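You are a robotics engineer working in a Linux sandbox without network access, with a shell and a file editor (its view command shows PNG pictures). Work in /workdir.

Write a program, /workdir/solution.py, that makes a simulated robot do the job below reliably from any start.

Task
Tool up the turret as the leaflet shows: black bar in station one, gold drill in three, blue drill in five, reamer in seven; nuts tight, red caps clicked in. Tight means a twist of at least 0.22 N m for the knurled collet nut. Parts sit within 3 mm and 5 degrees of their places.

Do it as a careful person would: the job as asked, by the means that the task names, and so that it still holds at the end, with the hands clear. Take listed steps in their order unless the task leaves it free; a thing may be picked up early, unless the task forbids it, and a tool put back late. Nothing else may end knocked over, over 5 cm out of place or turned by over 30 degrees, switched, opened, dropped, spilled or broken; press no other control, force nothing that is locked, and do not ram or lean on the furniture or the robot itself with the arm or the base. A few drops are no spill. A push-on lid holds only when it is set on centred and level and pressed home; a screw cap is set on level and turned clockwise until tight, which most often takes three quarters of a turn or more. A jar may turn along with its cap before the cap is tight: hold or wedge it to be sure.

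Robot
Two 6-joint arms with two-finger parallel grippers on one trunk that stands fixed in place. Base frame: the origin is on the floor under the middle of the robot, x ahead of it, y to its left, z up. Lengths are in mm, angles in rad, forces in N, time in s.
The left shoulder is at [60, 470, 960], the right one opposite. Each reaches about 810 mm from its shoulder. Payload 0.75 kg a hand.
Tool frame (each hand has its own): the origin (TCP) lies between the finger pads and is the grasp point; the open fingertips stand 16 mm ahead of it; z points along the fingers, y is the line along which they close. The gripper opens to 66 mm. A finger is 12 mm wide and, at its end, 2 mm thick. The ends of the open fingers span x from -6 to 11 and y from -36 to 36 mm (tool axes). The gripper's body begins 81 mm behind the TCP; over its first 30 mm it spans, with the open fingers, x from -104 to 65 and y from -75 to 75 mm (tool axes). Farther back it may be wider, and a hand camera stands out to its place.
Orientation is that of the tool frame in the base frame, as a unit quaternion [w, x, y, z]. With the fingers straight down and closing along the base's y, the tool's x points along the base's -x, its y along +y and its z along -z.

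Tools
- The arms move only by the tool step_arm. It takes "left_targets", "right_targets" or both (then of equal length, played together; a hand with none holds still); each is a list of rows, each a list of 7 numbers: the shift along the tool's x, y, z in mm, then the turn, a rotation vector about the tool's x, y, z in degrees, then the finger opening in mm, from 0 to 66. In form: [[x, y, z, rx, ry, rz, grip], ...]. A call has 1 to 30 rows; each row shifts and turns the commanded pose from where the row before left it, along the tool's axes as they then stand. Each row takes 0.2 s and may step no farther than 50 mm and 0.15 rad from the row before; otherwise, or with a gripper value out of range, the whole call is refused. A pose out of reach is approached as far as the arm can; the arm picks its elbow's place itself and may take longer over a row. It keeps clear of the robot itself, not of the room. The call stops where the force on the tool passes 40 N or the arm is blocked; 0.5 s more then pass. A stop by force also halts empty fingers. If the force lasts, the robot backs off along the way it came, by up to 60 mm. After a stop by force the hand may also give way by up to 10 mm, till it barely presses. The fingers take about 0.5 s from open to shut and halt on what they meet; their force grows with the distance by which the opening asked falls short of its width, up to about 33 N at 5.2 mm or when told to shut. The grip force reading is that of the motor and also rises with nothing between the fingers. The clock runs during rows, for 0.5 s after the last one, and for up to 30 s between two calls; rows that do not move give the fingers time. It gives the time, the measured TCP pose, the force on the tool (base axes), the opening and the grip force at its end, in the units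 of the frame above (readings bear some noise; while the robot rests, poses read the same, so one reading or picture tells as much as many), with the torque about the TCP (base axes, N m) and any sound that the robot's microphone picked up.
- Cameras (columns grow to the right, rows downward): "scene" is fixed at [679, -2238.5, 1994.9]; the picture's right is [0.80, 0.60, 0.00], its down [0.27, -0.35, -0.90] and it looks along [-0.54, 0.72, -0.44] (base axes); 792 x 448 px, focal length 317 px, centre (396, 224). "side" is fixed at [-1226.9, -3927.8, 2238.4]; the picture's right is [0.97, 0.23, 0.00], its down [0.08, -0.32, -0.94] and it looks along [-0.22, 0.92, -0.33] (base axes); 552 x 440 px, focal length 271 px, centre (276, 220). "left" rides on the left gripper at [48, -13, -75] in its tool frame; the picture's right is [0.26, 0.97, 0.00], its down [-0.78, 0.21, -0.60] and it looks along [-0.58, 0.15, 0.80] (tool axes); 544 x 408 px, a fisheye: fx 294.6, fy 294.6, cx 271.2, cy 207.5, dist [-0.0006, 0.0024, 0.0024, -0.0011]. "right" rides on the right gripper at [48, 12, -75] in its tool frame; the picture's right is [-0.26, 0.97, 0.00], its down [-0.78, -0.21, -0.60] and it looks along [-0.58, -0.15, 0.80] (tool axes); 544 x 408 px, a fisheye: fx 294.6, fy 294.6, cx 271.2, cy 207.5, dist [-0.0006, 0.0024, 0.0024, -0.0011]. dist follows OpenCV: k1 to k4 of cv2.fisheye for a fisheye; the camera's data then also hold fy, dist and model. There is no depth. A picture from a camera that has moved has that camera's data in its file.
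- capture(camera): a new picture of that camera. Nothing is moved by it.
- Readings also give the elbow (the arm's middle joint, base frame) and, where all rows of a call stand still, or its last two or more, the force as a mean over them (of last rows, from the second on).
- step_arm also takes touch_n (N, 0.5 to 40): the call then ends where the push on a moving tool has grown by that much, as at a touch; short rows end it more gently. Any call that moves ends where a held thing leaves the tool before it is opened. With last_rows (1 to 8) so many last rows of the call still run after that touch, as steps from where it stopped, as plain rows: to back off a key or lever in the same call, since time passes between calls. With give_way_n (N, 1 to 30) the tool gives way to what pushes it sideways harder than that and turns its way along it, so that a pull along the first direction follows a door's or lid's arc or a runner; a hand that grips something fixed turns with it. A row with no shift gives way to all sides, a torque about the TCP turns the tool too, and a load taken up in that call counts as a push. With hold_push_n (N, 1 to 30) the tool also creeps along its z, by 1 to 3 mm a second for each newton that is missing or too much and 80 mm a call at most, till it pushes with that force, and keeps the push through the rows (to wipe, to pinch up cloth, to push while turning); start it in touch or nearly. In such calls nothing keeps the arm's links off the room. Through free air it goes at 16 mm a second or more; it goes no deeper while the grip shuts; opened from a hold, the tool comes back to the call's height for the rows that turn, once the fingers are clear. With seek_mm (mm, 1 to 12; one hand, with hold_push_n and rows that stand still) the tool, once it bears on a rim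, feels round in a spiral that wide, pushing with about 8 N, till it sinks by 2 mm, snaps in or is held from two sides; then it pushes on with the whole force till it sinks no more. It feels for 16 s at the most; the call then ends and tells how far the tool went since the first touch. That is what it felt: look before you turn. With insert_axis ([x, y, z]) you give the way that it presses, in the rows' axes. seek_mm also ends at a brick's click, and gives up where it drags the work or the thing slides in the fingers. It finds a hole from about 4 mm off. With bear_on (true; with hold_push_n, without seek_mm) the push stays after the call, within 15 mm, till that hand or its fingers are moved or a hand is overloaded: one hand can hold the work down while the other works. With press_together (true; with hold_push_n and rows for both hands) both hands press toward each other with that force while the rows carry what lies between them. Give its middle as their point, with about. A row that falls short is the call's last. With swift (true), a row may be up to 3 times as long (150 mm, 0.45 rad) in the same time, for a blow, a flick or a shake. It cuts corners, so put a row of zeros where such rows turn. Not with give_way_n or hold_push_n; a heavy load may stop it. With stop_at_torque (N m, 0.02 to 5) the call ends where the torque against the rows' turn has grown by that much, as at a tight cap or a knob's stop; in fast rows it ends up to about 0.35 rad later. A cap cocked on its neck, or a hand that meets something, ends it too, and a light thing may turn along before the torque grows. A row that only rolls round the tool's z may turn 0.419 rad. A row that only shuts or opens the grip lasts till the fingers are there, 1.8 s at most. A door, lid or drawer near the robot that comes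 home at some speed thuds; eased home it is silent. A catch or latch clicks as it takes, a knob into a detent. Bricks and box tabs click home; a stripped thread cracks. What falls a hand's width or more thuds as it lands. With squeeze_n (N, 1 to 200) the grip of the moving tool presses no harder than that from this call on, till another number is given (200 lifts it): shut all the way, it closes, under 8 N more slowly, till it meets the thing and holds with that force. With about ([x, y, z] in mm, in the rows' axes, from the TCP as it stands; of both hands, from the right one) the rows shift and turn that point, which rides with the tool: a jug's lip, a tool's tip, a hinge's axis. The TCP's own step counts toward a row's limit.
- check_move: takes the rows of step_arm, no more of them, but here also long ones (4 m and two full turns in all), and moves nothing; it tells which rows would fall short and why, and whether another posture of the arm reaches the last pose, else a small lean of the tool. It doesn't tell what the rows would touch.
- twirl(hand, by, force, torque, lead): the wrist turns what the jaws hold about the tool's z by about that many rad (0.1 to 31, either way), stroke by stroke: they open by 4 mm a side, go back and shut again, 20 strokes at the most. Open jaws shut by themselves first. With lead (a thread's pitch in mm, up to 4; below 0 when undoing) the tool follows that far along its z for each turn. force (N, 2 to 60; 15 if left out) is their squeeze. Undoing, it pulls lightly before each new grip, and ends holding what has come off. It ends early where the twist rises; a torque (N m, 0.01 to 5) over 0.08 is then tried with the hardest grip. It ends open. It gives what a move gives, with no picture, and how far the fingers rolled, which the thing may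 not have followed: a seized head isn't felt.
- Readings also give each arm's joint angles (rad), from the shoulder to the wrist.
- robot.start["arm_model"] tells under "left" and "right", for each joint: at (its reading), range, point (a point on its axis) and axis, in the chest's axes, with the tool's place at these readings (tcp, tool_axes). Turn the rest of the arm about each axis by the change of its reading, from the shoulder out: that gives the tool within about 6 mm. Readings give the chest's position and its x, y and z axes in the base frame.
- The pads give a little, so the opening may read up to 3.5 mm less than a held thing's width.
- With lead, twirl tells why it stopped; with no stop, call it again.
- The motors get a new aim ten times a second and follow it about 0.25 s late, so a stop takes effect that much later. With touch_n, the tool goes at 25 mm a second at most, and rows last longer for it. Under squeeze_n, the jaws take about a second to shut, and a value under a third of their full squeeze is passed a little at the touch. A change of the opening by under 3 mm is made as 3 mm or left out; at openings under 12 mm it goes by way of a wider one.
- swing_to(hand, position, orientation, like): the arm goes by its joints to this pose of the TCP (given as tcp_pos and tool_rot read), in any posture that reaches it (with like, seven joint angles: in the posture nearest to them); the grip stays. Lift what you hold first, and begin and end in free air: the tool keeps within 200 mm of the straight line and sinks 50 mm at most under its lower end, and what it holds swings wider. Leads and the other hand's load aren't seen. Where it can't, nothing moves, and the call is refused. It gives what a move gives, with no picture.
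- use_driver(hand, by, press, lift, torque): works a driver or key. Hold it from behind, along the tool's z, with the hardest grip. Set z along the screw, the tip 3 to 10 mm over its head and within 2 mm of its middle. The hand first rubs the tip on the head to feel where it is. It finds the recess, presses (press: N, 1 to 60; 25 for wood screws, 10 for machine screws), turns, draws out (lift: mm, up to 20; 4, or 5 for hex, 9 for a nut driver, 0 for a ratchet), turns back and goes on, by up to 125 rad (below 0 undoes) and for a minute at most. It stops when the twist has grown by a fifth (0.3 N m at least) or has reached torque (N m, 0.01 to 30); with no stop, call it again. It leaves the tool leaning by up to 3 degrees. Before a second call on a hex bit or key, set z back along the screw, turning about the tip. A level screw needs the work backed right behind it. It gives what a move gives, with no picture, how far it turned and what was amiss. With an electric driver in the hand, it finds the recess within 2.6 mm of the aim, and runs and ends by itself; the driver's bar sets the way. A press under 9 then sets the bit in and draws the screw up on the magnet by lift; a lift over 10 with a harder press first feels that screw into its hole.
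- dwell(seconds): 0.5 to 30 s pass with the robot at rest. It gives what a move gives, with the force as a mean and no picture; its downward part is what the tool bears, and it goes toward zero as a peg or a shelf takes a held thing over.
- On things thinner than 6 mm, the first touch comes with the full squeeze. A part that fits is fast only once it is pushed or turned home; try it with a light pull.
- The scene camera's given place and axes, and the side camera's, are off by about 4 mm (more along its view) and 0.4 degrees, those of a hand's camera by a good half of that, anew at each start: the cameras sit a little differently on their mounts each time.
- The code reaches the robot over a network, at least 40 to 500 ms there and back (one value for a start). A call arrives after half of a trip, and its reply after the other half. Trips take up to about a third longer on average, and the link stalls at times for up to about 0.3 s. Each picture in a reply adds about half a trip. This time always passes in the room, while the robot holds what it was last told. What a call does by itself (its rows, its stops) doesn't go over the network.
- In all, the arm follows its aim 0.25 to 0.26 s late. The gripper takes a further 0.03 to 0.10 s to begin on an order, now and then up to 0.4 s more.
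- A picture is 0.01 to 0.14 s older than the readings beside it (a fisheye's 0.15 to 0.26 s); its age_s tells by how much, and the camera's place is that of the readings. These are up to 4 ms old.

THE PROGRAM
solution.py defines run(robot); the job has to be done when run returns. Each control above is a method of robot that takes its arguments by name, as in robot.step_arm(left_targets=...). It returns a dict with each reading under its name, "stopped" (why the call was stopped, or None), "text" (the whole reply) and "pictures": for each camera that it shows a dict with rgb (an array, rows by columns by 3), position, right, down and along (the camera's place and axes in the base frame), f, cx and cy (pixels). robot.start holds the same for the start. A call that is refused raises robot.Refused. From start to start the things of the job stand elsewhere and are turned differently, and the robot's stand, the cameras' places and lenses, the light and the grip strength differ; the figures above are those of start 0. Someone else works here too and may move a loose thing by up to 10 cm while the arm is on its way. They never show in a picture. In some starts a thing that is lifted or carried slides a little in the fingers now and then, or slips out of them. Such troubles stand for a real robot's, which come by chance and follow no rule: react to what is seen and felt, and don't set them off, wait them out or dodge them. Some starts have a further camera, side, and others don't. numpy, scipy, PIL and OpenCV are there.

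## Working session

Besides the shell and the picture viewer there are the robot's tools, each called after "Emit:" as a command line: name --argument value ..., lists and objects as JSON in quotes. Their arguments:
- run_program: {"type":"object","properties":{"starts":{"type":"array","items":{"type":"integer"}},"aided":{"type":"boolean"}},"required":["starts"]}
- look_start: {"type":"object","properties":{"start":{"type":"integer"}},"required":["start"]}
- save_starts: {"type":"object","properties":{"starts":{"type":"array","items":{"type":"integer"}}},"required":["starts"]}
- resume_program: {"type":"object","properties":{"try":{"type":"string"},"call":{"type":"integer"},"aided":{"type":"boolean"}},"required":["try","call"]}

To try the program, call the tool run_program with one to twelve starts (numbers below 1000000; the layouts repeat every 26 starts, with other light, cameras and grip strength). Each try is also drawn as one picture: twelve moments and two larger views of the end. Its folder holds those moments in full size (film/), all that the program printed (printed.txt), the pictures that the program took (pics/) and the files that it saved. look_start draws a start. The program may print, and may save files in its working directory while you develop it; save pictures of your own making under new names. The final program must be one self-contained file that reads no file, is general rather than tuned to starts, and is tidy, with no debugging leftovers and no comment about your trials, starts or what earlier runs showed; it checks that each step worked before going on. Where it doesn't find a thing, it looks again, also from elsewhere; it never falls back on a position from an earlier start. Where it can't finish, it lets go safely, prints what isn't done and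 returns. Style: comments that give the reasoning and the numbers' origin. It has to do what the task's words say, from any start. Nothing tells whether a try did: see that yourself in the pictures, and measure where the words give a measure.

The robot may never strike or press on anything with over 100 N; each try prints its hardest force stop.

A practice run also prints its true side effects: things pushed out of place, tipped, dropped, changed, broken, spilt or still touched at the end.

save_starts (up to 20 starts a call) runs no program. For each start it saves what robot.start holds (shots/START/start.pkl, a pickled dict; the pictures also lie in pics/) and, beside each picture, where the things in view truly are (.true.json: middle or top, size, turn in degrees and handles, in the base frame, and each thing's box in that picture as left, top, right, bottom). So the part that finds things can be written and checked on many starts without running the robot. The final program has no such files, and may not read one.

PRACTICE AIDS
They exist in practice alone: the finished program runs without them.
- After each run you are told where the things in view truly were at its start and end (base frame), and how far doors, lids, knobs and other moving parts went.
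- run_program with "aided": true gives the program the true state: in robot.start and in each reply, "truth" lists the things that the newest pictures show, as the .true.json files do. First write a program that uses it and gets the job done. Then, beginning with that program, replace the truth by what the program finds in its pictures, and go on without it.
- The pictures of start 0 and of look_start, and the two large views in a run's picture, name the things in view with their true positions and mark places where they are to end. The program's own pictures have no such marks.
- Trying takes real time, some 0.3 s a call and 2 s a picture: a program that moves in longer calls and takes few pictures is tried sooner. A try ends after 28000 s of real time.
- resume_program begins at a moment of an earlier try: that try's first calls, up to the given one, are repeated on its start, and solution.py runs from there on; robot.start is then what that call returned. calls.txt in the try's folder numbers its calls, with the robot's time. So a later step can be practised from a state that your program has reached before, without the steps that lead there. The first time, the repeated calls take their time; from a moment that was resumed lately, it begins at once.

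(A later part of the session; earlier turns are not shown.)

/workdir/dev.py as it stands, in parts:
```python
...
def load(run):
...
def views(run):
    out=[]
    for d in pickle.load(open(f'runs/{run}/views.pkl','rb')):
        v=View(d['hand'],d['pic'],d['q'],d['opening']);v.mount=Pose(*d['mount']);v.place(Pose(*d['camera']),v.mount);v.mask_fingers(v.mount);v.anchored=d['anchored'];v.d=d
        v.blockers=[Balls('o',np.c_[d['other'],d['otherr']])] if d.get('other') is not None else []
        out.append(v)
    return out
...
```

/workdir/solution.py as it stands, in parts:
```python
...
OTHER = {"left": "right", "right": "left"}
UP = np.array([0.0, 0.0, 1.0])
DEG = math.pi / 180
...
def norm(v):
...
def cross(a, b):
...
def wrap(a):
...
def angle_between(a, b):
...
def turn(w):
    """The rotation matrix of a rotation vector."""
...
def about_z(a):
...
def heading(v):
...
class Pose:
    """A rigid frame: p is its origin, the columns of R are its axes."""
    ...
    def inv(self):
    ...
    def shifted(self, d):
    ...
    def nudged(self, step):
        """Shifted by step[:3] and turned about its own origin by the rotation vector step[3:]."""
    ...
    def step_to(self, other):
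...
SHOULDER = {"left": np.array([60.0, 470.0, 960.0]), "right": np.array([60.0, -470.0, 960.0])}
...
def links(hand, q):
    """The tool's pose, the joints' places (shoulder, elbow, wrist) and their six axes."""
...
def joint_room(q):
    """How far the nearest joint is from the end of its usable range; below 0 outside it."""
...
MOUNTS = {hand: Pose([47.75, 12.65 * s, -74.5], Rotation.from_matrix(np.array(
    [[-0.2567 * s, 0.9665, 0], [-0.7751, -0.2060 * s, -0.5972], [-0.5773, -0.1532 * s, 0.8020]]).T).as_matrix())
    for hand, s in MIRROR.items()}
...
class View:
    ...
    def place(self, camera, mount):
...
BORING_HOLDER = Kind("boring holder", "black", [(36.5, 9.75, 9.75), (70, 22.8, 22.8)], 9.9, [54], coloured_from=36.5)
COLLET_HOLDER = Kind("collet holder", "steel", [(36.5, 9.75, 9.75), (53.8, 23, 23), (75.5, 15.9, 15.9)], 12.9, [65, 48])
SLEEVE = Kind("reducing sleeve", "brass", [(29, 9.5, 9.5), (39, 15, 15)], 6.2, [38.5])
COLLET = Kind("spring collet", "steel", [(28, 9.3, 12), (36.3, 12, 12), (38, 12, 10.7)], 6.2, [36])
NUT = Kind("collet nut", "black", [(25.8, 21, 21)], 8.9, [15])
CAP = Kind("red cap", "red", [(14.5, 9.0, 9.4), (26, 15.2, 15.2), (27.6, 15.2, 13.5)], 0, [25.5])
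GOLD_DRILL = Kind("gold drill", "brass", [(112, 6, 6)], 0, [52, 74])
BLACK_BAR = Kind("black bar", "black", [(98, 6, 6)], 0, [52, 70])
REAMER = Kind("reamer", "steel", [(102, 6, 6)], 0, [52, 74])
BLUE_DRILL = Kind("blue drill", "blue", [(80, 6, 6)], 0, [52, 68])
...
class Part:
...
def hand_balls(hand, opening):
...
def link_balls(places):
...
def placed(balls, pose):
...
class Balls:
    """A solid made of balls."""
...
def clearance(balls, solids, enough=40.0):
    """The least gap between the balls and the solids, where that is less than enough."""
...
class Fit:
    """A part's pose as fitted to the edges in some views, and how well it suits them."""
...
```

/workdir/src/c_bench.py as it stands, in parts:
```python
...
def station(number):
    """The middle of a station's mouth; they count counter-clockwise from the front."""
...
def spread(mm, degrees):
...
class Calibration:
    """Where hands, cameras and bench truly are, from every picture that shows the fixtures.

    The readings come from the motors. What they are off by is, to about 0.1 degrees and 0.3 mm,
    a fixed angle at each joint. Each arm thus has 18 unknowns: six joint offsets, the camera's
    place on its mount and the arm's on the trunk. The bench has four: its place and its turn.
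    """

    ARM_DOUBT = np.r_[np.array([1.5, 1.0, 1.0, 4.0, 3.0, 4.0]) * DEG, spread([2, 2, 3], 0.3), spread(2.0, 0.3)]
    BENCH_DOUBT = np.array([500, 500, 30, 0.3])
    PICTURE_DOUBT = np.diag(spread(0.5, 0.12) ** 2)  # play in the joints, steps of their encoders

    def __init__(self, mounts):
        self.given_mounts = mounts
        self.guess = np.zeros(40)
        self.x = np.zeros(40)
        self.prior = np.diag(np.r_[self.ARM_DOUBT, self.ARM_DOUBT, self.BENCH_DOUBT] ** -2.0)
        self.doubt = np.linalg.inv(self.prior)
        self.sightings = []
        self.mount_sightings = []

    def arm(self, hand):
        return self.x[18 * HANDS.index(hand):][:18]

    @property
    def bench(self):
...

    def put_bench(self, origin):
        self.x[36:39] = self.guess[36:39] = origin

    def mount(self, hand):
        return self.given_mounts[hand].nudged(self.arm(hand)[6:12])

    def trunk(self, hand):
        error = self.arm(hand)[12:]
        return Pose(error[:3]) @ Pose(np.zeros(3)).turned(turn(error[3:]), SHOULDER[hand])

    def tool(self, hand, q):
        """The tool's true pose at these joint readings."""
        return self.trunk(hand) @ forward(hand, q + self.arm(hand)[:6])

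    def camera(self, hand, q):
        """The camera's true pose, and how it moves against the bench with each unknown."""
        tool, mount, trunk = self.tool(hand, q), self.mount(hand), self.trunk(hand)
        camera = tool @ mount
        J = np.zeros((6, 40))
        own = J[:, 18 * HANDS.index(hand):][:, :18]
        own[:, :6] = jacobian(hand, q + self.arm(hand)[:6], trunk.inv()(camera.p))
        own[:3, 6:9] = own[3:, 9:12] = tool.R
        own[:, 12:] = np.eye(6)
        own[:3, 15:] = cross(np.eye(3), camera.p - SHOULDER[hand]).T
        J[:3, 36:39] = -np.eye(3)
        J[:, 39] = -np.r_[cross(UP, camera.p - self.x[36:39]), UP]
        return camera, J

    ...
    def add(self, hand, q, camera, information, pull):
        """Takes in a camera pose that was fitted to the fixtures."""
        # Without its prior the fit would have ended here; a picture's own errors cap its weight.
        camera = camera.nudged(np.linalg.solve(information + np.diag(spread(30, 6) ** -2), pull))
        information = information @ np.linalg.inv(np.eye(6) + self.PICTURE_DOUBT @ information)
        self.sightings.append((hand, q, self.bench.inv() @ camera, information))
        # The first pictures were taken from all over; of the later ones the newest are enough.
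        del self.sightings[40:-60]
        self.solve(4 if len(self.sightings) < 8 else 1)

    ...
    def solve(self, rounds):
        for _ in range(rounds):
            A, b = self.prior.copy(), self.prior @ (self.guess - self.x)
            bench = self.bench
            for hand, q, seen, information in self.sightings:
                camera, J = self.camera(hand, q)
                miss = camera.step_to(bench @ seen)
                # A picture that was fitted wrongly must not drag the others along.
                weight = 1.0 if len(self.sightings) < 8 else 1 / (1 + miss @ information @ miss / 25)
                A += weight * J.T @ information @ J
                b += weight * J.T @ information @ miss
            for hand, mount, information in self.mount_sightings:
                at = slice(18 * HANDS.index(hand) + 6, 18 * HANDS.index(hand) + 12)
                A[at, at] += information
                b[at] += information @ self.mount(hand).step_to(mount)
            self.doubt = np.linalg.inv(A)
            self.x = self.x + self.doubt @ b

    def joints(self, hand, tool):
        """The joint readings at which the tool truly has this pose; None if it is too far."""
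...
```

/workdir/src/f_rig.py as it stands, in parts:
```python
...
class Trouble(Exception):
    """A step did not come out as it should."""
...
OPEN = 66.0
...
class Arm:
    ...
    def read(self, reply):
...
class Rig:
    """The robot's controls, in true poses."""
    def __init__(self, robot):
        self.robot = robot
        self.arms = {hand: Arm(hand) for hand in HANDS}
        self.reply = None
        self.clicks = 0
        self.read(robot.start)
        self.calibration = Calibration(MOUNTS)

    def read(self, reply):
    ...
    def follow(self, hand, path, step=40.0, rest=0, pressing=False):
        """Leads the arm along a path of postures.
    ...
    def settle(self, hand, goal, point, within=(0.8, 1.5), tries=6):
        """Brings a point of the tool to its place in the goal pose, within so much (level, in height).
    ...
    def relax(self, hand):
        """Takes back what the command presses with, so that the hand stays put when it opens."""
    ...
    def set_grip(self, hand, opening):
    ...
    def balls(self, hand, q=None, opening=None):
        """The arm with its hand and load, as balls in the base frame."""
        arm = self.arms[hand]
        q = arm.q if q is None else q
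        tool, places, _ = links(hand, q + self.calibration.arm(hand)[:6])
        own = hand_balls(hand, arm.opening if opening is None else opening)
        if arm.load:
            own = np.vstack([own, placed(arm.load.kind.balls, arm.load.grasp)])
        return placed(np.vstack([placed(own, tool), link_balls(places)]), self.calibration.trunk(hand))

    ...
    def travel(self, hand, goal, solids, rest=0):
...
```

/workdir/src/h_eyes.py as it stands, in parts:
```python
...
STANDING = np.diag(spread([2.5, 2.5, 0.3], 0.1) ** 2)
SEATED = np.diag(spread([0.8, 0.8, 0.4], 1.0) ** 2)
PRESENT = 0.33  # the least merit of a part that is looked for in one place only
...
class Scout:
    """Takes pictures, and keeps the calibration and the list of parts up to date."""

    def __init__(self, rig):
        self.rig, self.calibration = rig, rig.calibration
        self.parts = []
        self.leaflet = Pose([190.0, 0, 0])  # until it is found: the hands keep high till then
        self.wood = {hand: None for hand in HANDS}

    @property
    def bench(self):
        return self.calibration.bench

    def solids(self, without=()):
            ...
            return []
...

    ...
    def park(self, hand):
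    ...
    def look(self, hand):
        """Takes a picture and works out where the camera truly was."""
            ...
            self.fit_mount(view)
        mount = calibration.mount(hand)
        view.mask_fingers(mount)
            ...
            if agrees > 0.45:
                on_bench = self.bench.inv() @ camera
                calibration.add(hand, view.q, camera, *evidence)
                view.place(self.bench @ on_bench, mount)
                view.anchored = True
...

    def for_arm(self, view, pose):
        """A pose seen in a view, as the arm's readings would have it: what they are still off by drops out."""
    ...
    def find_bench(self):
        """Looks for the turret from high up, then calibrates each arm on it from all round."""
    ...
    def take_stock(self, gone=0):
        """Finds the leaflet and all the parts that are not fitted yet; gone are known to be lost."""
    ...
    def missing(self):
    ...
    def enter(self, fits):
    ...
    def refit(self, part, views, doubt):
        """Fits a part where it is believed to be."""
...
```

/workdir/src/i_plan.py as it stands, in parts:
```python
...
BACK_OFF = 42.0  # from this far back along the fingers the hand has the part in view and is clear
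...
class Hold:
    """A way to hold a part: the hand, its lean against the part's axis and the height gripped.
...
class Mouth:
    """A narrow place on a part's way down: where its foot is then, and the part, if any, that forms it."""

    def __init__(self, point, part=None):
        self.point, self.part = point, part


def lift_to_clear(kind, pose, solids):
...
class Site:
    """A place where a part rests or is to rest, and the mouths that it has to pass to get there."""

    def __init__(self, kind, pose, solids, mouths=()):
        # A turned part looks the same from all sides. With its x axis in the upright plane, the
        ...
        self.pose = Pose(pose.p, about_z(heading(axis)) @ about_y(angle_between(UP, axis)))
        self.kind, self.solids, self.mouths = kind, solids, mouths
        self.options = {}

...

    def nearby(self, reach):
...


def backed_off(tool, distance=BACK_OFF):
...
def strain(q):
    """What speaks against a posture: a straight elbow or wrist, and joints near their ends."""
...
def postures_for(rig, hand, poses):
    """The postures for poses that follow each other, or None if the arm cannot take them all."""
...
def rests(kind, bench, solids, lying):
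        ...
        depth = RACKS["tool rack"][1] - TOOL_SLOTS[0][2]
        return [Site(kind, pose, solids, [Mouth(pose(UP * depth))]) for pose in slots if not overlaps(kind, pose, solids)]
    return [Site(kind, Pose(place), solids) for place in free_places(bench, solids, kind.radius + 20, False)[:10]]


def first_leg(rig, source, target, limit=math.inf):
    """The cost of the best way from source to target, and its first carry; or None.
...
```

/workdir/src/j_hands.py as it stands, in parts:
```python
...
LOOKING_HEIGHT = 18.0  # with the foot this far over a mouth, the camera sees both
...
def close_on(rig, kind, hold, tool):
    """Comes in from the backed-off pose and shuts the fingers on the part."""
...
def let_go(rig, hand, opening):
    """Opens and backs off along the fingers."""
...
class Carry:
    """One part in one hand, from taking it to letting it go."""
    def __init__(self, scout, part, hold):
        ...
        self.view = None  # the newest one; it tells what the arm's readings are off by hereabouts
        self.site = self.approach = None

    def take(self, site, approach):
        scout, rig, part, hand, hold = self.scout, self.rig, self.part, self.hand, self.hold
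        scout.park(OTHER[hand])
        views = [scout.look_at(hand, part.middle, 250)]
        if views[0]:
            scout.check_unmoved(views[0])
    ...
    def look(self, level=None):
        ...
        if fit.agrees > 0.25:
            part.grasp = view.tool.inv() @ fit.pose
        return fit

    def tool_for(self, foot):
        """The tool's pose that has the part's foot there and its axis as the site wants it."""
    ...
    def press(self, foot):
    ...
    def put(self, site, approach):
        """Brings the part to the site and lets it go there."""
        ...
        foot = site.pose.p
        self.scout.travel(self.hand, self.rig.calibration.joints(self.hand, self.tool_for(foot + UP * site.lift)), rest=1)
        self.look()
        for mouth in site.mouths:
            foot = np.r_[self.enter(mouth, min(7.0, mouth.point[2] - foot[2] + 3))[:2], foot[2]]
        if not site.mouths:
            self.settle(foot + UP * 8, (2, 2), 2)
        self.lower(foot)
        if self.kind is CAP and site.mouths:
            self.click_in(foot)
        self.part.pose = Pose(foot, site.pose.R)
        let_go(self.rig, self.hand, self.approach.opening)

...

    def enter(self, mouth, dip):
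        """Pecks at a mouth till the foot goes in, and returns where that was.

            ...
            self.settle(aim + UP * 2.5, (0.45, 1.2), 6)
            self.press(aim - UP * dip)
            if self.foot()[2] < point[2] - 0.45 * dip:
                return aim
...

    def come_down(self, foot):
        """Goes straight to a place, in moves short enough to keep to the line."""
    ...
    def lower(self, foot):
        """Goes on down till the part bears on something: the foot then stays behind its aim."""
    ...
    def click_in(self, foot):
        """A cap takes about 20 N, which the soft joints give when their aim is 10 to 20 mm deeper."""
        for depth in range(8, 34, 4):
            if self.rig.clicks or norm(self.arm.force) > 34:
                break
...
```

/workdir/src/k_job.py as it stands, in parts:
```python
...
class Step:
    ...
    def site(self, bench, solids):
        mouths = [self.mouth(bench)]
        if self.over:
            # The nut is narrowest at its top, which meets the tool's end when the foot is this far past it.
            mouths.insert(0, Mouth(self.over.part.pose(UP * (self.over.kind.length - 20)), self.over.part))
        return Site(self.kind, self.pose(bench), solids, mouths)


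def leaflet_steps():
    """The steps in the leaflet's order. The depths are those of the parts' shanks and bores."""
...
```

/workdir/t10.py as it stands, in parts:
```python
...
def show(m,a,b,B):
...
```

```bash
cd /workdir && python3 - <<'E'
def sub(f,a,b,n=1):
    s=open(f).read(); assert a in s,(f,a); open(f,'w').write(s.replace(a,b,n))
f='src/c_bench.py'
sub(f,'''place on its mount and the arm's on the trunk. The bench has four: its place and its turn.
''','''place on its mount and the arm's on the trunk. The bench has four: its place and its turn.
    So that what has been found stays valid, the bench is kept where it was first seen, and what
    is learnt of its place moves the robot instead.
''')
sub(f,'''        self.mount_sightings = []

''','''        self.mount_sightings = []
        self.bench = Pose(np.zeros(3))
        self.mounts, self.trunks = {}, {}
        self.update()

''')
sub(f,'''    def __init__(self, mounts):
        self.given_mounts = mounts
''','''    def __init__(self):
''')
s=open(f).read()
a=s.index('    @property\n    def bench(self):');b=s.index('    def tool(self, hand, q):')
s=s[:a]+'''    def put_bench(self, origin):
        self.x[36:39] = self.guess[36:39] = origin
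        self.bench = Pose(origin)
        self.update()

    def update(self):
        robot = self.bench @ Pose(self.x[36:39], about_z(self.x[39])).inv()
        for hand in HANDS:
            error = self.arm(hand)
            self.mounts[hand] = MOUNTS[hand].nudged(error[6:12])
            self.trunks[hand] = robot @ Pose(error[12:15]) @ Pose(np.zeros(3)).turned(turn(error[15:]), SHOULDER[hand])

'''+s[b:]
s=s.replace('self.trunk(hand)','self.trunks[hand]').replace('self.mount(hand)','self.mounts[hand]')
s=s.replace('camera.p - self.x[36:39]','camera.p - self.bench.p').replace('''            bench = self.bench
''','').replace('camera.step_to(bench @ seen)','camera.step_to(seen)').replace('(hand, q, self.bench.inv() @ camera, information)','(hand, q, camera, information)')
s=s.replace('''            self.x = self.x + self.doubt @ b
''','''            self.x = self.x + self.doubt @ b
            self.update()
''')
open(f,'w').write(s)
for f in ('src/f_rig.py','src/h_eyes.py','xlog.py','t20.py'):
    s=open(f).read()
    s=s.replace('calibration.trunk(hand)','calibration.trunks[hand]').replace('calibration.mount(hand)','calibration.mounts[hand]').replace('Calibration(MOUNTS)','Calibration()')
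    open(f,'w').write(s)
f='src/h_eyes.py'
sub(f,'''                on_bench = self.bench.inv() @ camera
''','')
sub(f,'view.place(self.bench @ on_bench, mount)','view.place(camera, mount)')
f='src/i_plan.py'
sub(f,'''    """A narrow place on a part's way down: where its foot is then, and the part, if any, that forms it."""

    def __init__(self, point, part=None):
        self.point, self.part = point, part
''','''    """A narrow place on a part's way down: where its foot is then, and the part, if any, that forms it."""

    def __init__(self, point, part=None, guides=True):
        self.point, self.part = point, part
        self.guides = guides  # whether it leads the part on to its seat
''')
sub(f,'and the mouths that it has to pass','and the mouth, if any, that it has to pass')
sub(f,'mouths=()):','mouth=None):');sub(f,'self.kind, self.solids, self.mouths = kind, solids, mouths','self.kind, self.solids, self.mouth = kind, solids, mouth')
sub(f,'[Mouth(pose(UP * depth))]','Mouth(pose(UP * depth))')
f='src/k_job.py'
sub(f,'''        mouths = [self.mouth(bench)]
        if self.over:
            # The nut is narrowest at its top, which meets the tool's end when the foot is this far past it.
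            mouths.insert(0, Mouth(self.over.part.pose(UP * (self.over.kind.length - 20)), self.over.part))
        return Site(self.kind, self.pose(bench), solids, mouths)
''','''        mouth = self.mouth(bench)
        if self.over:
            # The nut is narrowest at its top, which meets the tool's end when the foot is this far past it.
            mouth = Mouth(self.over.part.pose(UP * (self.over.kind.length - 20)), self.over.part, guides=False)
        return Site(self.kind, self.pose(bench), solids, mouth)
''')
f='src/j_hands.py'
sub(f,'''        for mouth in site.mouths:
            foot = np.r_[self.enter(mouth, min(7.0, mouth.point[2] - foot[2] + 3))[:2], foot[2]]
        if not site.mouths:
            self.settle(foot + UP * 8, (2, 2), 2)
        self.lower(foot)
        if self.kind is CAP and site.mouths:
            self.click_in(foot)
''','''        entered = self.enter(site.mouth) if site.mouth else None
        if site.mouth and site.mouth.guides:
            foot = np.r_[entered[:2], foot[2]]
        else:
            self.come_down(foot + UP * LOOKING_HEIGHT)
            self.look()
            self.settle(foot + UP * 7, (0.8, 2.0), 4)
        self.lower(foot)
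        if self.kind is CAP and site.mouth:
            self.click_in(foot)
''')
sub(f,'''        self.scout.travel(self.hand, self.rig.calibration.joints(self.hand, self.tool_for(foot + UP * site.lift)), rest=1)
        self.look()
''','''        self.scout.travel(self.hand, self.rig.calibration.joints(self.hand, self.tool_for(foot + UP * site.lift)), rest=1)
''')
sub(f,'def enter(self, mouth, dip):','def enter(self, mouth):')
sub(f,'self.press(aim - UP * dip)','self.press(aim - UP * 7)');sub(f,'point[2] - 0.45 * dip','point[2] - 3')
sub(f,'''            part.grasp = view.tool.inv() @ fit.pose
        return fit
''','''            part.grasp = view.tool.inv() @ fit.pose
        view.blockers += part.solids(view.tool @ part.grasp)
        return fit
''')
sub(f,'''        self.site = self.approach = None
''','''        self.site = self.approach = None
        self.clicks = self.rig.clicks

    @property
    def clicked(self):
        return self.rig.clicks > self.clicks
''')
sub(f,'if self.rig.clicks or','if self.clicked or')
s=open(f).read()
s+='''

# ------------------------------------------------------------------------------------ the nuts
PITCH, THREAD_LENGTH = 1.5, 6.0  # the nut comes down by this much in a turn, and in all
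NUT_GRIP, FLANGE_GRIP = 15.0, 46.0
SPIN_STEP = 10 * DEG


def stances(rig, hold, site, opening):
    """For each spin round the site: what speaks against holding it so, and the posture; or None."""
    own, solids, found = hand_balls(hold.hand, opening), site.nearby(330), []
    for spin in np.arange(36) * SPIN_STEP:
        tool = hold.tool(site.pose, spin)
        postures = postures_for(rig, hold.hand, [tool, backed_off(tool)])
        gap = -1.0
        if postures:
            swept = [placed(own, backed_off(tool, distance)) for distance in (0, BACK_OFF / 2, BACK_OFF)]
            gap = clearance(np.vstack(swept + [link_balls(links(hold.hand, postures[0])[1])]), solids, 7.0)
        found.append((strain(postures[0]) + 2.5 * (7.0 - gap), postures[0]) if gap > 1.5 else None)
    return found


def arcs(found, count):
    """The runs of that many stances that the arm can swing through: (first index, cost of the worst)."""
    for first in range(36):
        run = [found[(first + k) % 36] for k in range(count)]
        if all(run) and all(np.abs(a[1] - b[1]).max() < 0.5 for a, b in zip(run, run[1:])):
            yield first, max(cost for cost, _ in run)


class Spanner:
    """One hand on the nut or on its holder, swinging round their axis."""

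    def __init__(self, scout, part, hold, spin, opening):
        self.scout, self.rig, self.part, self.hold = scout, scout.rig, part, hold
        self.hand, self.spin, self.opening = hold.hand, spin, opening
        self.view = None

    def tool(self, spin, sunk=0.0):
        tool = self.hold.tool(Pose(self.part.pose.p - UP * sunk), spin)
        return self.scout.for_arm(self.view, tool) if self.view else tool

    def arrive(self):
        self.rig.set_grip(self.hand, self.opening)
        self.scout.travel(self.hand, self.rig.calibration.joints(self.hand, backed_off(self.tool(self.spin))), rest=2)
        self.view = self.scout.look(self.hand)
        close_on(self.rig, self.part.kind, self.hold, self.tool(self.spin))

    def swing(self, first, last, sunk=(0.0, 0.0), pressing=False):
        count = math.ceil(abs(last - first) / (7 * DEG))
        path = [self.rig.calibration.joints(self.hand, self.tool(spin, depth))
                for spin, depth in np.linspace((first, sunk[0]), (last, sunk[1]), count + 1)[1:]]
        if any(joint_room(q) < -0.07 for q in path):
            raise Trouble(f"the {self.hand} arm cannot swing round the {self.part.kind.name}")
        self.rig.follow(self.hand, path, rest=1, pressing=pressing)

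    def grip_anew(self, spin, sunk=0.0):
        """Opens, swings back from that spin to where the stroke begins, and shuts again."""
        self.rig.relax(self.hand)
        self.rig.set_grip(self.hand, self.opening)
        self.swing(spin, self.spin, (sunk, sunk))
        self.rig.settle(self.hand, self.tool(self.spin, sunk), self.hold.pad, (1.2, 1.2), 3)
        self.rig.set_grip(self.hand, 0)

    def twist(self):
        """The torque about the axis that the hand feels, in N m, counter-clockwise."""
        arm = self.rig.arms[self.hand]
        return (arm.moment + cross((self.rig.tool(self.hand).p - self.part.pose.p) / 1000, arm.force))[2]

    def leave(self):
        let_go(self.rig, self.hand, self.opening)


def run_down(scout, nut, seat):
    """Turns the nut down its thread with one hand, in strokes as long as there is room for."""
    rig, opening, best = scout.rig, 56.0, None
    site = Site(NUT, seat, scout.solids([nut]))
    for hold in (Hold(hand, lean * DEG, NUT_GRIP) for hand in HANDS for lean in range(0, 71, 10)):
        found = stances(rig, hold, site, opening)
        for count in (4, 6, 9, 13, 19, 25):
            for first, cost in arcs(found, count):
                # Each stroke is one more chance to jog the nut, so few long ones are better.
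                cost += 36 / (count - 1)
                if best is None or cost < best[0]:
                    best = cost, hold, (first + count - 1) * SPIN_STEP, (count - 1) * SPIN_STEP
    if best is None:
        raise Trouble("there is no room to turn the nut")
    _, hold, spin, stroke = best
    scout.park(OTHER[hold.hand])
    spanner, left = Spanner(scout, nut, hold, spin, opening), max(nut.pose.p[2] - seat.p[2], 0.0)
    spanner.arrive()
    # The holder is dragged along by up to a tenth of each stroke.
    count = math.ceil(1.1 * left / PITCH * 2 * math.pi / stroke) + 1
    sunk = np.minimum(np.arange(count + 1) * PITCH * stroke / (2 * math.pi), left)
    for k in range(count):
        if k:
            spanner.grip_anew(spin - stroke, sunk[k])
        # Bearing down a little lets the thread take.
        spanner.swing(spin, spin - stroke, (sunk[k] + 1.0, sunk[k + 1] + 1.5))
    spanner.leave()
    nut.pose = seat


def plan_tightening(scout, nut, holder):
    """A hand on the nut and one on the holder's flange, with room for one of them to turn by 30 degrees.

    Returns the one that turns and the one that holds; or None.
    """
    rig, solids, options = scout.rig, scout.solids([nut, holder]), {}
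    for hand in HANDS:
        for part, height in ((nut, NUT_GRIP), (holder, FLANGE_GRIP)):
            site = Site(part.kind, Pose(part.pose.p), solids)
            for lean in range(20, 81, 10):
                hold = Hold(hand, lean * DEG, height)
                found = stances(rig, hold, site, 2 * part.kind.radius + 14)
                for count in (1, 4):
                    options.setdefault((hand, part, count), []).extend(
                        (cost, hold, [found[(first + k) % 36][1] for k in range(count)], first * SPIN_STEP)
                        for first, cost in arcs(found, count))
    pairs = [(a[0] + b[0] + 3 * math.cos(a[3] + 1.5 * SPIN_STEP - b[3]), turned, a, held, b)
             for hand in HANDS for turned, held in ((nut, holder), (holder, nut))
             for a in options[hand, turned, 4] for b in options[OTHER[hand], held, 1]]
    best = None
    for cost, turned, a, held, b in sorted(pairs, key=lambda pair: pair[0])[:1500]:
        if best and cost > best[0]:
            break
        other = [Balls("other arm", rig.balls(b[1].hand, b[2][0], OPEN))]
        gap = min(clearance(rig.balls(a[1].hand, q, OPEN), other, 14.0) for q in (a[2][0], a[2][-1]))
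        if gap > 3 and (best is None or cost + 14 - gap < best[0]):
            best = cost + 14 - gap, turned, a, held, b
    if best is None:
        return None
    _, turned, a, held, b = best
    # The nut is turned clockwise, or else the holder against the clock.
    return (Spanner(scout, turned, a[1], a[3] + 3 * SPIN_STEP * (turned is nut), 2 * turned.kind.radius + 14),
            Spanner(scout, held, b[1], b[3], 2 * held.kind.radius + 14))


def tighten(turner, keeper):
    """Turns till both hands feel a firm twist.

    The joints' friction makes up to 0.3 N m of each reading, so 0.22 is asked for three times over.
    """
    way = -1 if turner.part.kind is NUT else 1
    for spanner in sorted((turner, keeper), key=lambda spanner: spanner.part.kind is NUT):
        spanner.arrive()
    for stroke in range(20):
        if stroke:
            turner.grip_anew(turner.spin + way * 30 * DEG)
        for angle in np.arange(0, 30, 3) * DEG:
            turner.swing(turner.spin + way * angle, turner.spin + way * (angle + 3 * DEG), pressing=True)
            if -way * turner.twist() > 0.8 and way * keeper.twist() > 0.45:
                turner.leave()
                keeper.leave()
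                return
    raise Trouble("the nut does not get tight")
'''
open(f,'w').write(s)
s=open('src/k_job.py').read()
s+='''

class Job:
    def __init__(self, robot):
        self.rig = Rig(robot)
        self.scout = Scout(self.rig)
        self.steps = leaflet_steps()
        self.carry = None

    def source(self, part):
        return Site(part.kind, part.pose, self.scout.solids([part]))

    def move(self, part, leg):
        self.carry = Carry(self.scout, part, leg.hold)
        self.carry.take(leg.source, leg.taking)
        self.carry.put(leg.target, leg.target.options[leg.hold.key])

    def fetch(self, step):
        """Brings the handiest part of its kind to the step's place."""
        scout = self.scout
        for _ in range(4):
            best = None
            for part in scout.parts:
                if part.kind is step.kind and not part.step:
                    target = step.site(scout.bench, scout.solids([part]))
                    way = first_leg(self.rig, self.source(part), target, best[0] if best else math.inf)
                    best = (*way, part, target) if way else best
            if best is None:
                raise Trouble(f"there is no way to fetch {step}")
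            _, leg, part, target = best
            self.move(part, leg)
            if leg.target is target:
                return part
        raise Trouble(f"{step} is still on its way")

    def seated(self, step, part, views, lower=0.0):
        """Whether the views show the part in the step's place; it then gets the pose that they show."""
        pose, solids = step.pose(self.scout.bench).shifted(-UP * lower), self.scout.solids([part])
        doubt = np.diag(spread([0.8, 0.8, 2.0], 1.0) ** 2)
        fit, *higher = (Fit(step.kind, pose.shifted(UP * up), doubt, views, solids) for up in (0, 4, 8, 12))
        fit = max([fit] + higher, key=lambda other: other.merit + 0.08 * (other is fit))
        part.pose = fit.pose
        return fit.merit > PRESENT and abs(fit.pose.p[2] - pose.p[2]) < 2.2

    def do(self, step):
        scout = self.scout
        if step.part is None:
            part = self.fetch(step)
            if not self.seated(step, part, [scout.look(self.carry.hand)]):
                raise Trouble(f"{step} is not seated")
            if step.kind is CAP and not self.carry.clicked:
                raise Trouble(f"{step} has not clicked in")
            step.part, part.step = part, step
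        if step.kind is NUT:
            run_down(scout, step.part, step.pose(scout.bench).shifted(-UP * THREAD_LENGTH))
            hands = plan_tightening(scout, step.part, step.into.part)
            tighten(*hands)
        step.done = True
'''
open('src/k_job.py','w').write(s)
E
cat > xlog.py <<'E'


import pickle,time
np.set_printoptions(precision=1,suppress=True,linewidth=200)
LOGF=open('log.txt','w')
ROBOT=[None]
def log(*a): print(*a,file=LOGF,flush=True)
class Spy:
    def __init__(s,robot): s._r=robot; s.start=robot.start; s.Refused=robot.Refused; s.n=0; s.last=robot.start; s.truth=[]; s.O=None; ROBOT[0]=s; s.moves=[]
    def __getattr__(s,name):
        def f(**k):
            r=getattr(s._r,name)(**k); s.n+=1; s.last=r
            if name=='capture': s.truth=r.get('truth') or []
            if r.get('stopped') or r.get('heard'): log('      !!',s.n,r.get('stopped'),r.get('heard'))
            if s.O is None:
                d=[t for t in s.truth if t['name']=='twist drill']
                if d: d=d[0]['centre'];s.O=np.array([round((d[0]-60)/5)*5,round((d[1]+192.5)/10)*10,740.])
            return r
        return f
SAVED=[];SERVO=[]
def wrap_method(cls,name):
    def deco(fn):
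        old=getattr(cls,name)
        setattr(cls,name,lambda self,*a,**k: fn(old,self,*a,**k))
    return deco
def P2(p): return None if p is None else (p.p,p.R)
def P1(p): return None if p is None else Pose(*p)
@wrap_method(Scout,'look')
def _(old,self,hand):
    v=old(self,hand);B=self.bench.inv();R=ROBOT[0];load=self.rig.arms[hand].load
    pic=dict(R.last['pictures'][hand]);pic['jpg']=cv2.imencode('.jpg',pic.pop('rgb'),[cv2.IMWRITE_JPEG_QUALITY,96])[1]
    SAVED.append(dict(hand=hand,pic=pic,q=v.q,opening=v.opening,anchored=v.anchored,camera=P2(B@v.camera),
        mount=P2(self.calibration.mounts[hand]),bench=P2(self.bench),call=R.n,truth=R.truth,O=R.O,
        parts=[(p.kind.name,P2(B@p.pose)) for p in self.parts if p.pose],held=(load.kind.name,P2(load.grasp)) if load else None,
        other=B(v.blockers[0].points) if v.blockers else None,otherr=v.blockers[0].radii if v.blockers else None))
    v.index=len(SAVED)-1
    return v
def save_views(): pickle.dump(SAVED,open('views.pkl','wb'));pickle.dump(SERVO,open('servo.pkl','wb'))
KN={'boring holder':BORING_HOLDER,'collet holder':COLLET_HOLDER,'reducing sleeve':SLEEVE,'spring collet':COLLET,'knurled collet nut':NUT,'blanking cap':CAP,'twist drill':GOLD_DRILL,'boring bar':BLACK_BAR,'reamer':REAMER,'short spot drill':BLUE_DRILL}
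KINDS={k.name:k for k in KN.values()}
def vs_truth(sc,kind,pose):
    R=ROBOT[0]
    c=[t for t in R.truth if KN.get(t['name']) is kind]
    if not c or R.O is None: return ''
    p=sc.bench.inv()(pose(UP*kind.length/2))+R.O
    t=min(c,key=lambda t:norm(t['centre']-p));return 'T%s t%d/%d y%d'%(np.array(t['centre'])-p,t['tilt'],angle_between(pose.R[:,2],UP)/DEG+.5,t['yaw'])
@wrap_method(Rig,'follow')
def _(old,self,hand,path,*a,**k):
    arm=self.arms[hand];q0,aim,way=arm.q.copy(),arm.aim,arm.way.copy()
    try: old(self,hand,path,*a,**k)
    finally: SERVO.append(dict(hand=hand,q0=q0,aim=aim,way0=way,way=arm.way.copy(),goal=path[-1],n=len(path),q=arm.q.copy(),k=k,call=ROBOT[0].n,F=arm.force,M=arm.moment,load=arm.load and arm.load.kind.name))
@wrap_method(Scout,'confirm')
def _(old,self,part,views):
    p0=part.pose;stands=angle_between(part.pose.R[:,2],UP)<.5*DEG
    f=self.refit(part,views,STANDING if stands else np.diag(spread([2,2,1],3)**2))
    log('  confirm v',[v.index for v in views],[int(v.anchored) for v in views],'a%.2f c%.2f'%(f.agrees,f.coloured),'d',f.pose.p-p0.p,vs_truth(self,part.kind,f.pose))
    old(self,part,views)
@wrap_method(Carry,'take')
def _(old,self,site,ap):
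    log('TAKE',self.kind.name,self.hand,'lean %.0f h%.0f spin %.0f open %.0f cost %.1f'%(self.hold.lean/DEG,self.hold.height,ap.spin/DEG,ap.opening,ap.cost),self.scout.bench.inv()(site.pose.p),'lift',site.lift,'call',ROBOT[0].n,'t',self.rig.reply['time'])
    old(self,site,ap)
@wrap_method(Carry,'put')
def _(old,self,site,ap):
    log(' PUT',self.scout.bench.inv()(site.pose.p),'spin %.0f cost %.1f'%(ap.spin/DEG,ap.cost),'lift',site.lift,'w',self.arm.opening,'call',ROBOT[0].n)
    old(self,site,ap)
@wrap_method(Carry,'look')
def _(old,self,*a):
    g=self.part.grasp;f=old(self,*a);g2=self.part.grasp;v=self.view
    log('  look%s v%d%s'%('@' if a else '',v.index,'' if v.anchored else '(free)'),'a%.2f n%d'%(f.agrees,f.count),'dfoot',v.tool.R@(g2.p-g.p),'dax %.1f'%(angle_between(g.R[:,2],g2.R[:,2])/DEG),'corr',self.scout.for_arm(v,v.tool).p-v.tool.p,
        *(['off',(v.tool@g2).p-self.site.mouth.point] if a else []),vs_truth(self.scout,self.kind,v.tool@g2))
    SAVED[-1]['held']=(self.kind.name,P2(g2))
    return f
@wrap_method(Carry,'find_mouth')
def _(old,self,m):
    p=old(self,m)
    if m.part: log('  mouth',p-m.point,'a%.2f'%self.scout.refit(m.part,[self.view],SEATED).agrees)
    return p
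@wrap_method(Carry,'press')
def _(old,self,foot):
    b=self.foot()-foot;old(self,foot)
    log('   press z%.1f'%(foot[2]-self.site.pose.p[2]),'from',b,'to',self.foot()-foot,'F',self.arm.force,'call',ROBOT[0].n)
@wrap_method(Job,'seated')
def _(old,self,step,part,views,*a):
    ok=old(self,step,part,views,*a);f=self.scout.refit(part,views,SEATED)
    log(' SEATED',ok,step,'v',[v.index for v in views],'a%.2f c%.2f'%(f.agrees,f.coloured),self.scout.bench.inv()(part.pose.p)-station(step.number)*[1,1,0],vs_truth(self.scout,part.kind,part.pose),'t',self.rig.reply['time'])
    return ok
@wrap_method(Spanner,'arrive')
def _(old,self):
    log('SPANNER',self.hand,self.part.kind.name,'lean %.0f spin %.0f'%(self.hold.lean/DEG,self.spin/DEG),'call',ROBOT[0].n);old(self)
    log('   ',vs_truth(self.scout,self.part.kind,self.part.pose),'w',self.rig.arms[self.hand].opening)
SP={}
@wrap_method(Spanner,'swing')
def _(old,self,a,b,*r,**k):
    old(self,a,b,*r,**k);SP[self.hand]=self;arm=self.rig.arms[self.hand]
    if arm.grip==0:
        o=self.rig.arms[OTHER[self.hand]];tw=(o.moment+cross((self.rig.tool(o.hand).p-self.part.pose.p)/1000,o.force))[2]
        log('   swing %.0f>%.0f'%(a/DEG,b/DEG),'got %.1f'%(wrap(heading(self.rig.tool(self.hand).R[:,1])-heading(self.tool(b).R[:,1]))/DEG),self.rig.tool(self.hand)(self.hold.pad)-self.tool(b)(self.hold.pad),'F',arm.force,'tw %.2f'%self.twist(),*(['other %.2f'%tw,o.force] if o.grip==0 else []))
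def dump_state(job,tag):
    sc=job.scout;c=sc.calibration;R=ROBOT[0]
    st=dict(x=c.x,guess=c.guess,doubt=c.doubt,bench=P2(c.bench),sight=[(h,q,P2(s),i) for h,q,s,i in c.sightings],ms=[(h,P2(m),i) for h,m,i in c.mount_sightings],
      parts=[(p.kind.name,P2(p.pose),P2(p.grasp),job.steps.index(p.step) if p.step else None) for p in sc.parts],leaflet=P2(sc.leaflet),wood=sc.wood,O=R.O,done=[s.done for s in job.steps],
      arms={h:(a.way,a.grip,sc.parts.index(a.load) if a.load else None) for h,a in sc.rig.arms.items()})
    pickle.dump(st,open(f'state_{tag}.pkl','wb'));log('STATE',tag,'call',R.n,'t',sc.rig.reply['time'])
def load_state(job,path):
    sc=job.scout;st=pickle.load(open(path,'rb'));c=sc.calibration
    c.x,c.guess,c.doubt=st['x'],st['guess'],st['doubt'];c.sightings=[(h,q,P1(s),i) for h,q,s,i in st['sight']];c.mount_sightings=[(h,P1(m),i) for h,m,i in st['ms']]
    c.bench=P1(st['bench']);c.update();sc.parts=[]
    for n,p,g,k in st['parts']:
        part=Part(KINDS[n],P1(p));part.grasp=P1(g);sc.parts.append(part)
        if k is not None: part.step=job.steps[k];part.step.part=part
    for s,d in zip(job.steps,st['done']): s.done=d
    sc.leaflet=P1(st['leaflet']);sc.wood=st['wood'];ROBOT[0].O=st['O']
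    for h,(w,g,l) in st['arms'].items():
        a=sc.rig.arms[h];a.way,a.grip,a.load=w,g,None if l is None else sc.parts[l]
@wrap_method(Job,'do')
def _(old,self,step):
    dump_state(self,str(self.steps.index(step)));old(self,step)
E
cat > ex14.py <<'E'
def run(robot):
    job=Job(Spy(robot));sc=job.scout
    try:
        sc.find_bench();sc.take_stock();log('missing',[k.name for k in sc.missing()])
        for step in job.steps: job.do(step)
    except Trouble as t: log('TROUBLE',t,'call',ROBOT[0].n)
    finally: save_views()
E
sed -i "s/v=View(d\['hand'\],d\['pic'\]/d['pic']=dict(d['pic'],rgb=cv2.imdecode(d['pic']['jpg'],1)) if 'jpg' in d['pic'] else d['pic'];v=View(d['hand'],d['pic']/" dev.py
python3 build.py xlog.py ex14.py; python3 -m pyflakes solution.py 2>&1 | head
```

```text
python3.13: No module named pyflakes
```

Emit:
run_program --starts '[1,16]' --aided true

```text
start 1: the program ran to its end; ended at 285 s after 202 calls; force stops 0; side effects: none; picture: runs/023_start1/film.png
truly, at the start (base frame, mm): boring holder middle [335.0, 404.0, 775.0], turned 148.0 degrees; reducing sleeve middle [320.0, 158.0, 759.0], turned 31.0 degrees; boring holder middle [554.0, 149.0, 775.0], turned 95.0 degrees; reducing sleeve middle [618.0, -342.0, 759.0], turned -47.0 degrees; collet holder middle [321.0, 204.0, 763.0], turned -90.0 degrees; spring collet middle [628.0, -267.0, 759.0], turned -46.0 degrees; collet holder middle [644.0, 341.0, 778.0], turned -71.0 degrees; spring collet middle [274.0, -158.0, 759.0], turned 151.0 degrees; twist drill middle [505.0, -173.0, 801.0], turned -90.0 degrees; boring bar middle [505.0, -227.0, 794.0], turned -90.0 degrees; knurled collet nut middle [536.0, 411.0, 753.0], turned -13.0 degrees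; knurled collet nut middle [296.0, 297.0, 753.0], turned 178.0 degrees; blanking cap middle [340.0, -363.0, 762.0], turned -127.0 degrees; blanking cap middle [444.0, -133.0, 754.0], turned 153.0 degrees; blanking cap middle [271.0, -214.0, 754.0], turned 0.0 degrees; blanking cap middle [567.0, -230.0, 754.0], turned 27.0 degrees
truly, at the end (base frame, mm): boring holder middle [554.0, 149.0, 775.0], turned 95.0 degrees; reducing sleeve middle [618.0, -342.0, 759.0], turned -47.0 degrees; collet holder middle [321.0, 204.0, 763.0], turned -90.0 degrees; collet holder middle [644.0, 341.0, 778.0], turned -71.0 degrees; twist drill middle [505.0, -173.0, 801.0], turned -90.0 degrees; boring bar middle [505.0, -227.0, 794.0], turned -90.0 degrees; knurled collet nut middle [536.0, 411.0, 753.0], turned -13.0 degrees; blanking cap middle [504.0, -39.0, 802.0], turned 30.0 degrees; blanking cap middle [514.0, 90.0, 816.0], turned 123.0 degrees; leaflet middle [773.0, 39.0, 873.0], turned -83.0 degrees

start 16: the program ran to its end; ended at 128 s after 67 calls; force stops 0; side effects: none; picture: runs/023_start16/film.png
truly, at the start (base frame, mm): boring holder middle [548.0, 337.0, 775.0], turned -157.0 degrees; reducing sleeve middle [461.0, -422.0, 759.0], turned -56.0 degrees; boring holder middle [592.0, 241.0, 775.0], turned 41.0 degrees; reducing sleeve middle [616.0, -353.0, 759.0], turned 103.0 degrees; collet holder middle [523.0, 102.0, 778.0], turned -31.0 degrees; spring collet middle [605.0, -237.0, 759.0], turned 8.0 degrees; collet holder middle [284.0, 183.0, 778.0], turned -111.0 degrees; spring collet middle [587.0, -159.0, 759.0], turned 164.0 degrees; twist drill middle [505.0, -222.0, 801.0], turned -90.0 degrees; boring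 bar middle [505.0, -277.0, 794.0], turned -90.0 degrees; reamer middle [505.0, -332.0, 796.0], turned -90.0 degrees; short spot drill middle [505.0, -387.0, 785.0], turned -90.0 degrees; knurled collet nut middle [281.0, 43.0, 753.0], turned 19.0 degrees; knurled collet nut middle [433.0, 378.0, 753.0], turned 5.0 degrees; blanking cap middle [301.0, -144.0, 754.0], turned -56.0 degrees; blanking cap middle [689.0, -357.0, 754.0], turned -61.0 degrees
truly, at the end (base frame, mm): boring holder middle [548.0, 337.0, 775.0], turned -157.0 degrees; reducing sleeve middle [461.0, -422.0, 759.0], turned -56.0 degrees; boring holder middle [592.0, 241.0, 775.0], turned 41.0 degrees; reducing sleeve middle [616.0, -353.0, 759.0], turned 103.0 degrees; collet holder middle [523.0, 102.0, 778.0], turned -31.0 degrees; collet holder middle [284.0, 183.0, 778.0], turned -111.0 degrees; boring bar middle [505.0, -277.0, 794.0], turned -90.0 degrees; reamer middle [505.0, -332.0, 796.0], turned -90.0 degrees; short spot drill middle [505.0, -387.0, 785.0], turned -90.0 degrees; knurled collet nut middle [281.0, 43.0, 753.0], turned 19.0 degrees; blanking cap middle [301.0, -144.0, 754.0], turned -56.0 degrees; blanking cap middle [689.0, -357.0, 754.0], turned -61.0 degrees; blanking cap middle [271.0, -87.0, 754.0], turned 133.0 degrees; blanking cap middle [459.0, -496.0, 754.0], turned -159.0 degrees
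```

```bash
cd /workdir && cat runs/023_start1/log.txt runs/023_start16/log.txt
```

```text
missing []
STATE 0 call 61 t 97.5
TAKE red cap right lean 30 h26 spin 70 open 46 cost 0.3 [-174.3 -233.7    0.2] lift 22.0 call 61 t 97.5
  confirm v [28, 29] [1, 1] a0.72 c1.00 d [-0.2 -0.5  0.7] T[ 0.4  0.2 -0.7] t0/0 y0
  look v30 a0.58 n87 dfoot [ 0.1  0.1 -0.1] dax 0.2 corr [ 0.1 -0.1  0.1] T[-0.2  0.2 -0.4] t1/0 y-1
 PUT [-58.7 -58.7  47.5] spin 320 cost 0.4 lift 37.0 w 28.4 call 73
  look v31 a0.60 n87 dfoot [-0.4  0.4  0.1] dax 0.7 corr [-0.1  0.2 -1.1] T[-0.4 -0.1 -1.9] t0/1 y41
   press z7.5 from [ 0.6 -0.1  9. ] to [1.2 1.3 6.6] F [ -8.4 -12.7   8.9] call 83
  look@ v32 a0.62 n86 dfoot [-1.   1.3  1. ] dax 0.5 corr [-0.   0.3  0.2] off [ 0.3  2.  -0.6] T[ 0.5 -1.2 -1.2] t1/1 y41
   press z7.5 from [-0.2  0.2 10.5] to [0.5 2.7 7.1] F [-3.9 -3.9  3.7] call 90
  look@ v33 a0.62 n86 dfoot [ 0.4 -0.3 -0.3] dax 0.2 corr [0.2 0.1 0.3] off [ 1.1  2.1 -0. ] T[ 0.7 -1.2 -0.8] t1/1 y41
   press z7.5 from [ 0.2 -0.  10.9] to [-1.   1.2  0.3] F [-2.6 -5.2  2.7] call 98
   press z3.0 from [-1.   1.2  4.8] to [-1.   1.7  0.5] F [-2.1 -2.4  2.5] call 99
   press z-0.5 from [-1.   1.7  4. ] to [-0.8  2.1  3.1] F [-6.3 -7.   5.1] call 100
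   press z-8.0 from [-0.8  2.1 10.6] to [-0.5  2.1 10.2] F [-1.8  2.2 11.9] call 101
      !! 102 None snap
   press z-12.0 from [-0.5  2.1 14.2] to [-0.7  1.9 13.5] F [-7.1 -6.9 16. ] call 102
 SEATED True the red cap of station 2 v [34] a0.69 c1.00 [-0.   0.1 48.7] T[-0.4 -0.3 -0.5] t0/1 y41 t 168.8
STATE 1 call 107 t 168.8
TAKE red cap right lean 30 h26 spin 300 open 46 cost 0.4 [-105.3 -381.7    7.9] lift 37.0 call 107 t 168.8
  confirm v [35, 36] [1, 1] a0.72 c1.00 d [ 0.6 -1.   0.6] T[-0.2 -0.1 -0.3] t0/1 y-127
  look v37 a0.61 n86 dfoot [-0.1 -0.1  0. ] dax 0.7 corr [-0.3 -0.2  0.2] T[-0.1  0.2 -0.4] t1/1 y-128
 PUT [ 58.7 -58.7  47.5] spin 40 cost 0.0 lift 37.0 w 28.4 call 122
  look v38 a0.56 n86 dfoot [-0.4 -0.3  0. ] dax 0.4 corr [-0.2 -0.3 -1.5] T[-0.3 -0.3 -2.3] t0/0 y30
   press z7.5 from [ 0.5 -0.4  8.8] to [0.2 1.1 1.2] F [-4.6 -3.   2.9] call 132
   press z3.0 from [0.2 1.1 5.7] to [0.3 1.5 3.3] F [0.9 1.6 4.7] call 133
   press z-0.5 from [0.3 1.5 6.8] to [0.3 1.4 4.1] F [1.8 3.  4.6] call 134
   press z-8.0 from [ 0.3  1.4 11.6] to [ 0.7  2.4 11.4] F [-2.9 -3.1 11.3] call 135
      !! 136 None snap
   press z-12.0 from [ 0.7  2.4 15.4] to [ 0.5  2.3 14.2] F [-7.9 -5.8 16.8] call 136
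 SEATED True the red cap of station 4 v [39] a0.66 c1.00 [-0.1  0.  48.4] T[ 0.2 -0.4 -0.2] t0/1 y30 t 215.5
STATE 2 call 141 t 215.5
TAKE red cap right lean 50 h26 spin 70 open 46 cost 3.9 [  -0.4 -152.8    0.2] lift 42.0 call 141 t 215.5
  confirm v [40, 41] [1, 1] a0.68 c1.00 d [-0.2 -0.2  0.5] T[-0.4  0.1 -0.5] t0/0 y153
  look v42 a0.53 n90 dfoot [ 0.2 -0.  -0.5] dax 0.3 corr [-0.1 -0.1  0.4] T[-0.2 -0.2  0. ] t0/1 y153
 PUT [58.7 58.7 47.5] spin 30 cost 2.3 lift 37.0 w 28.4 call 156
  look v43 a0.55 n89 dfoot [ 0.3  0.4 -0.4] dax 0.1 corr [ 0.1 -0.3  0.1] T[-1.1 -0.3 -0. ] t0/0 y121
   press z7.5 from [-0.7 -1.7  7.6] to [0.8 2.  4.9] F [ -8.7 -14.    5.1] call 168
  look@ v44 a0.43 n88 dfoot [-2.3 -1.3  1.1] dax 4.5 corr [0.4 0.4 0.3] off [-1.3 -0.8 -1. ] T[ 0.7  0.6 -0.7] t0/4 y121
   press z7.5 from [-2.4  0.6  6.4] to [ 1.   2.9 11.2] F [-5.  -8.3  4.5] call 179
  look@ v45 a0.26 n93 dfoot [-2.2 -0.7 -4.9] dax 1.5 corr [0.2 0.3 0.4] off [-0.6  1.5 -0.3] T[2.9 0.8 3.5] t6/0 y121
   press z7.5 from [ 0.1 -0.1 10.1] to [-0.3  0.7  2.3] F [ -6.2 -10.1   6.6] call 188
   press z3.0 from [-0.3  0.7  6.8] to [0.2 1.9 6.9] F [-6.6 -9.5  9.4] call 189
   press z-0.5 from [ 0.2  1.9 10.4] to [ 1.4  3.4 10.6] F [ -8.7 -12.3  10.9] call 190
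   press z-8.0 from [ 1.4  3.4 18.1] to [ 2.8  4.9 18.1] F [ -8.2 -12.5  13.7] call 191
   press z-12.0 from [ 2.8  4.9 22.1] to [ 3.9  6.1 22. ] F [ -7.1 -10.8  13.8] call 192
   press z-16.0 from [ 3.9  6.1 26. ] to [ 4.6  7.1 26. ] F [ -7.  -10.2  14.1] call 193
   press z-20.0 from [ 4.6  7.1 30. ] to [ 6.3  8.7 29.9] F [-6.9 -8.3 16.7] call 194
   press z-24.0 from [ 6.3  8.7 33.9] to [ 7.9 10.4 33.9] F [ -6.9 -10.3  17.6] call 195
   press z-28.0 from [ 7.9 10.4 37.9] to [ 8.8 11.3 37.9] F [-5.6 -8.2 19.2] call 196
   press z-32.0 from [ 8.8 11.3 41.9] to [ 9.7 12.5 42. ] F [-6.4 -8.4 21.3] call 197
 SEATED False the red cap of station 6 v [46] a0.22 c0.56 [ 0.3 -0.2 48.6] T[10.  11.4 13.6] t0/1 y123 t 285.0
TROUBLE the red cap of station 6 is not seated call 202
missing []
STATE 0 call 61 t 101.0
TAKE red cap left lean 30 h26 spin 180 open 46 cost 0.5 [-153.3    4.6    0.6] lift 22.0 call 61 t 101.0
TROUBLE a red cap has been moved call 67
```

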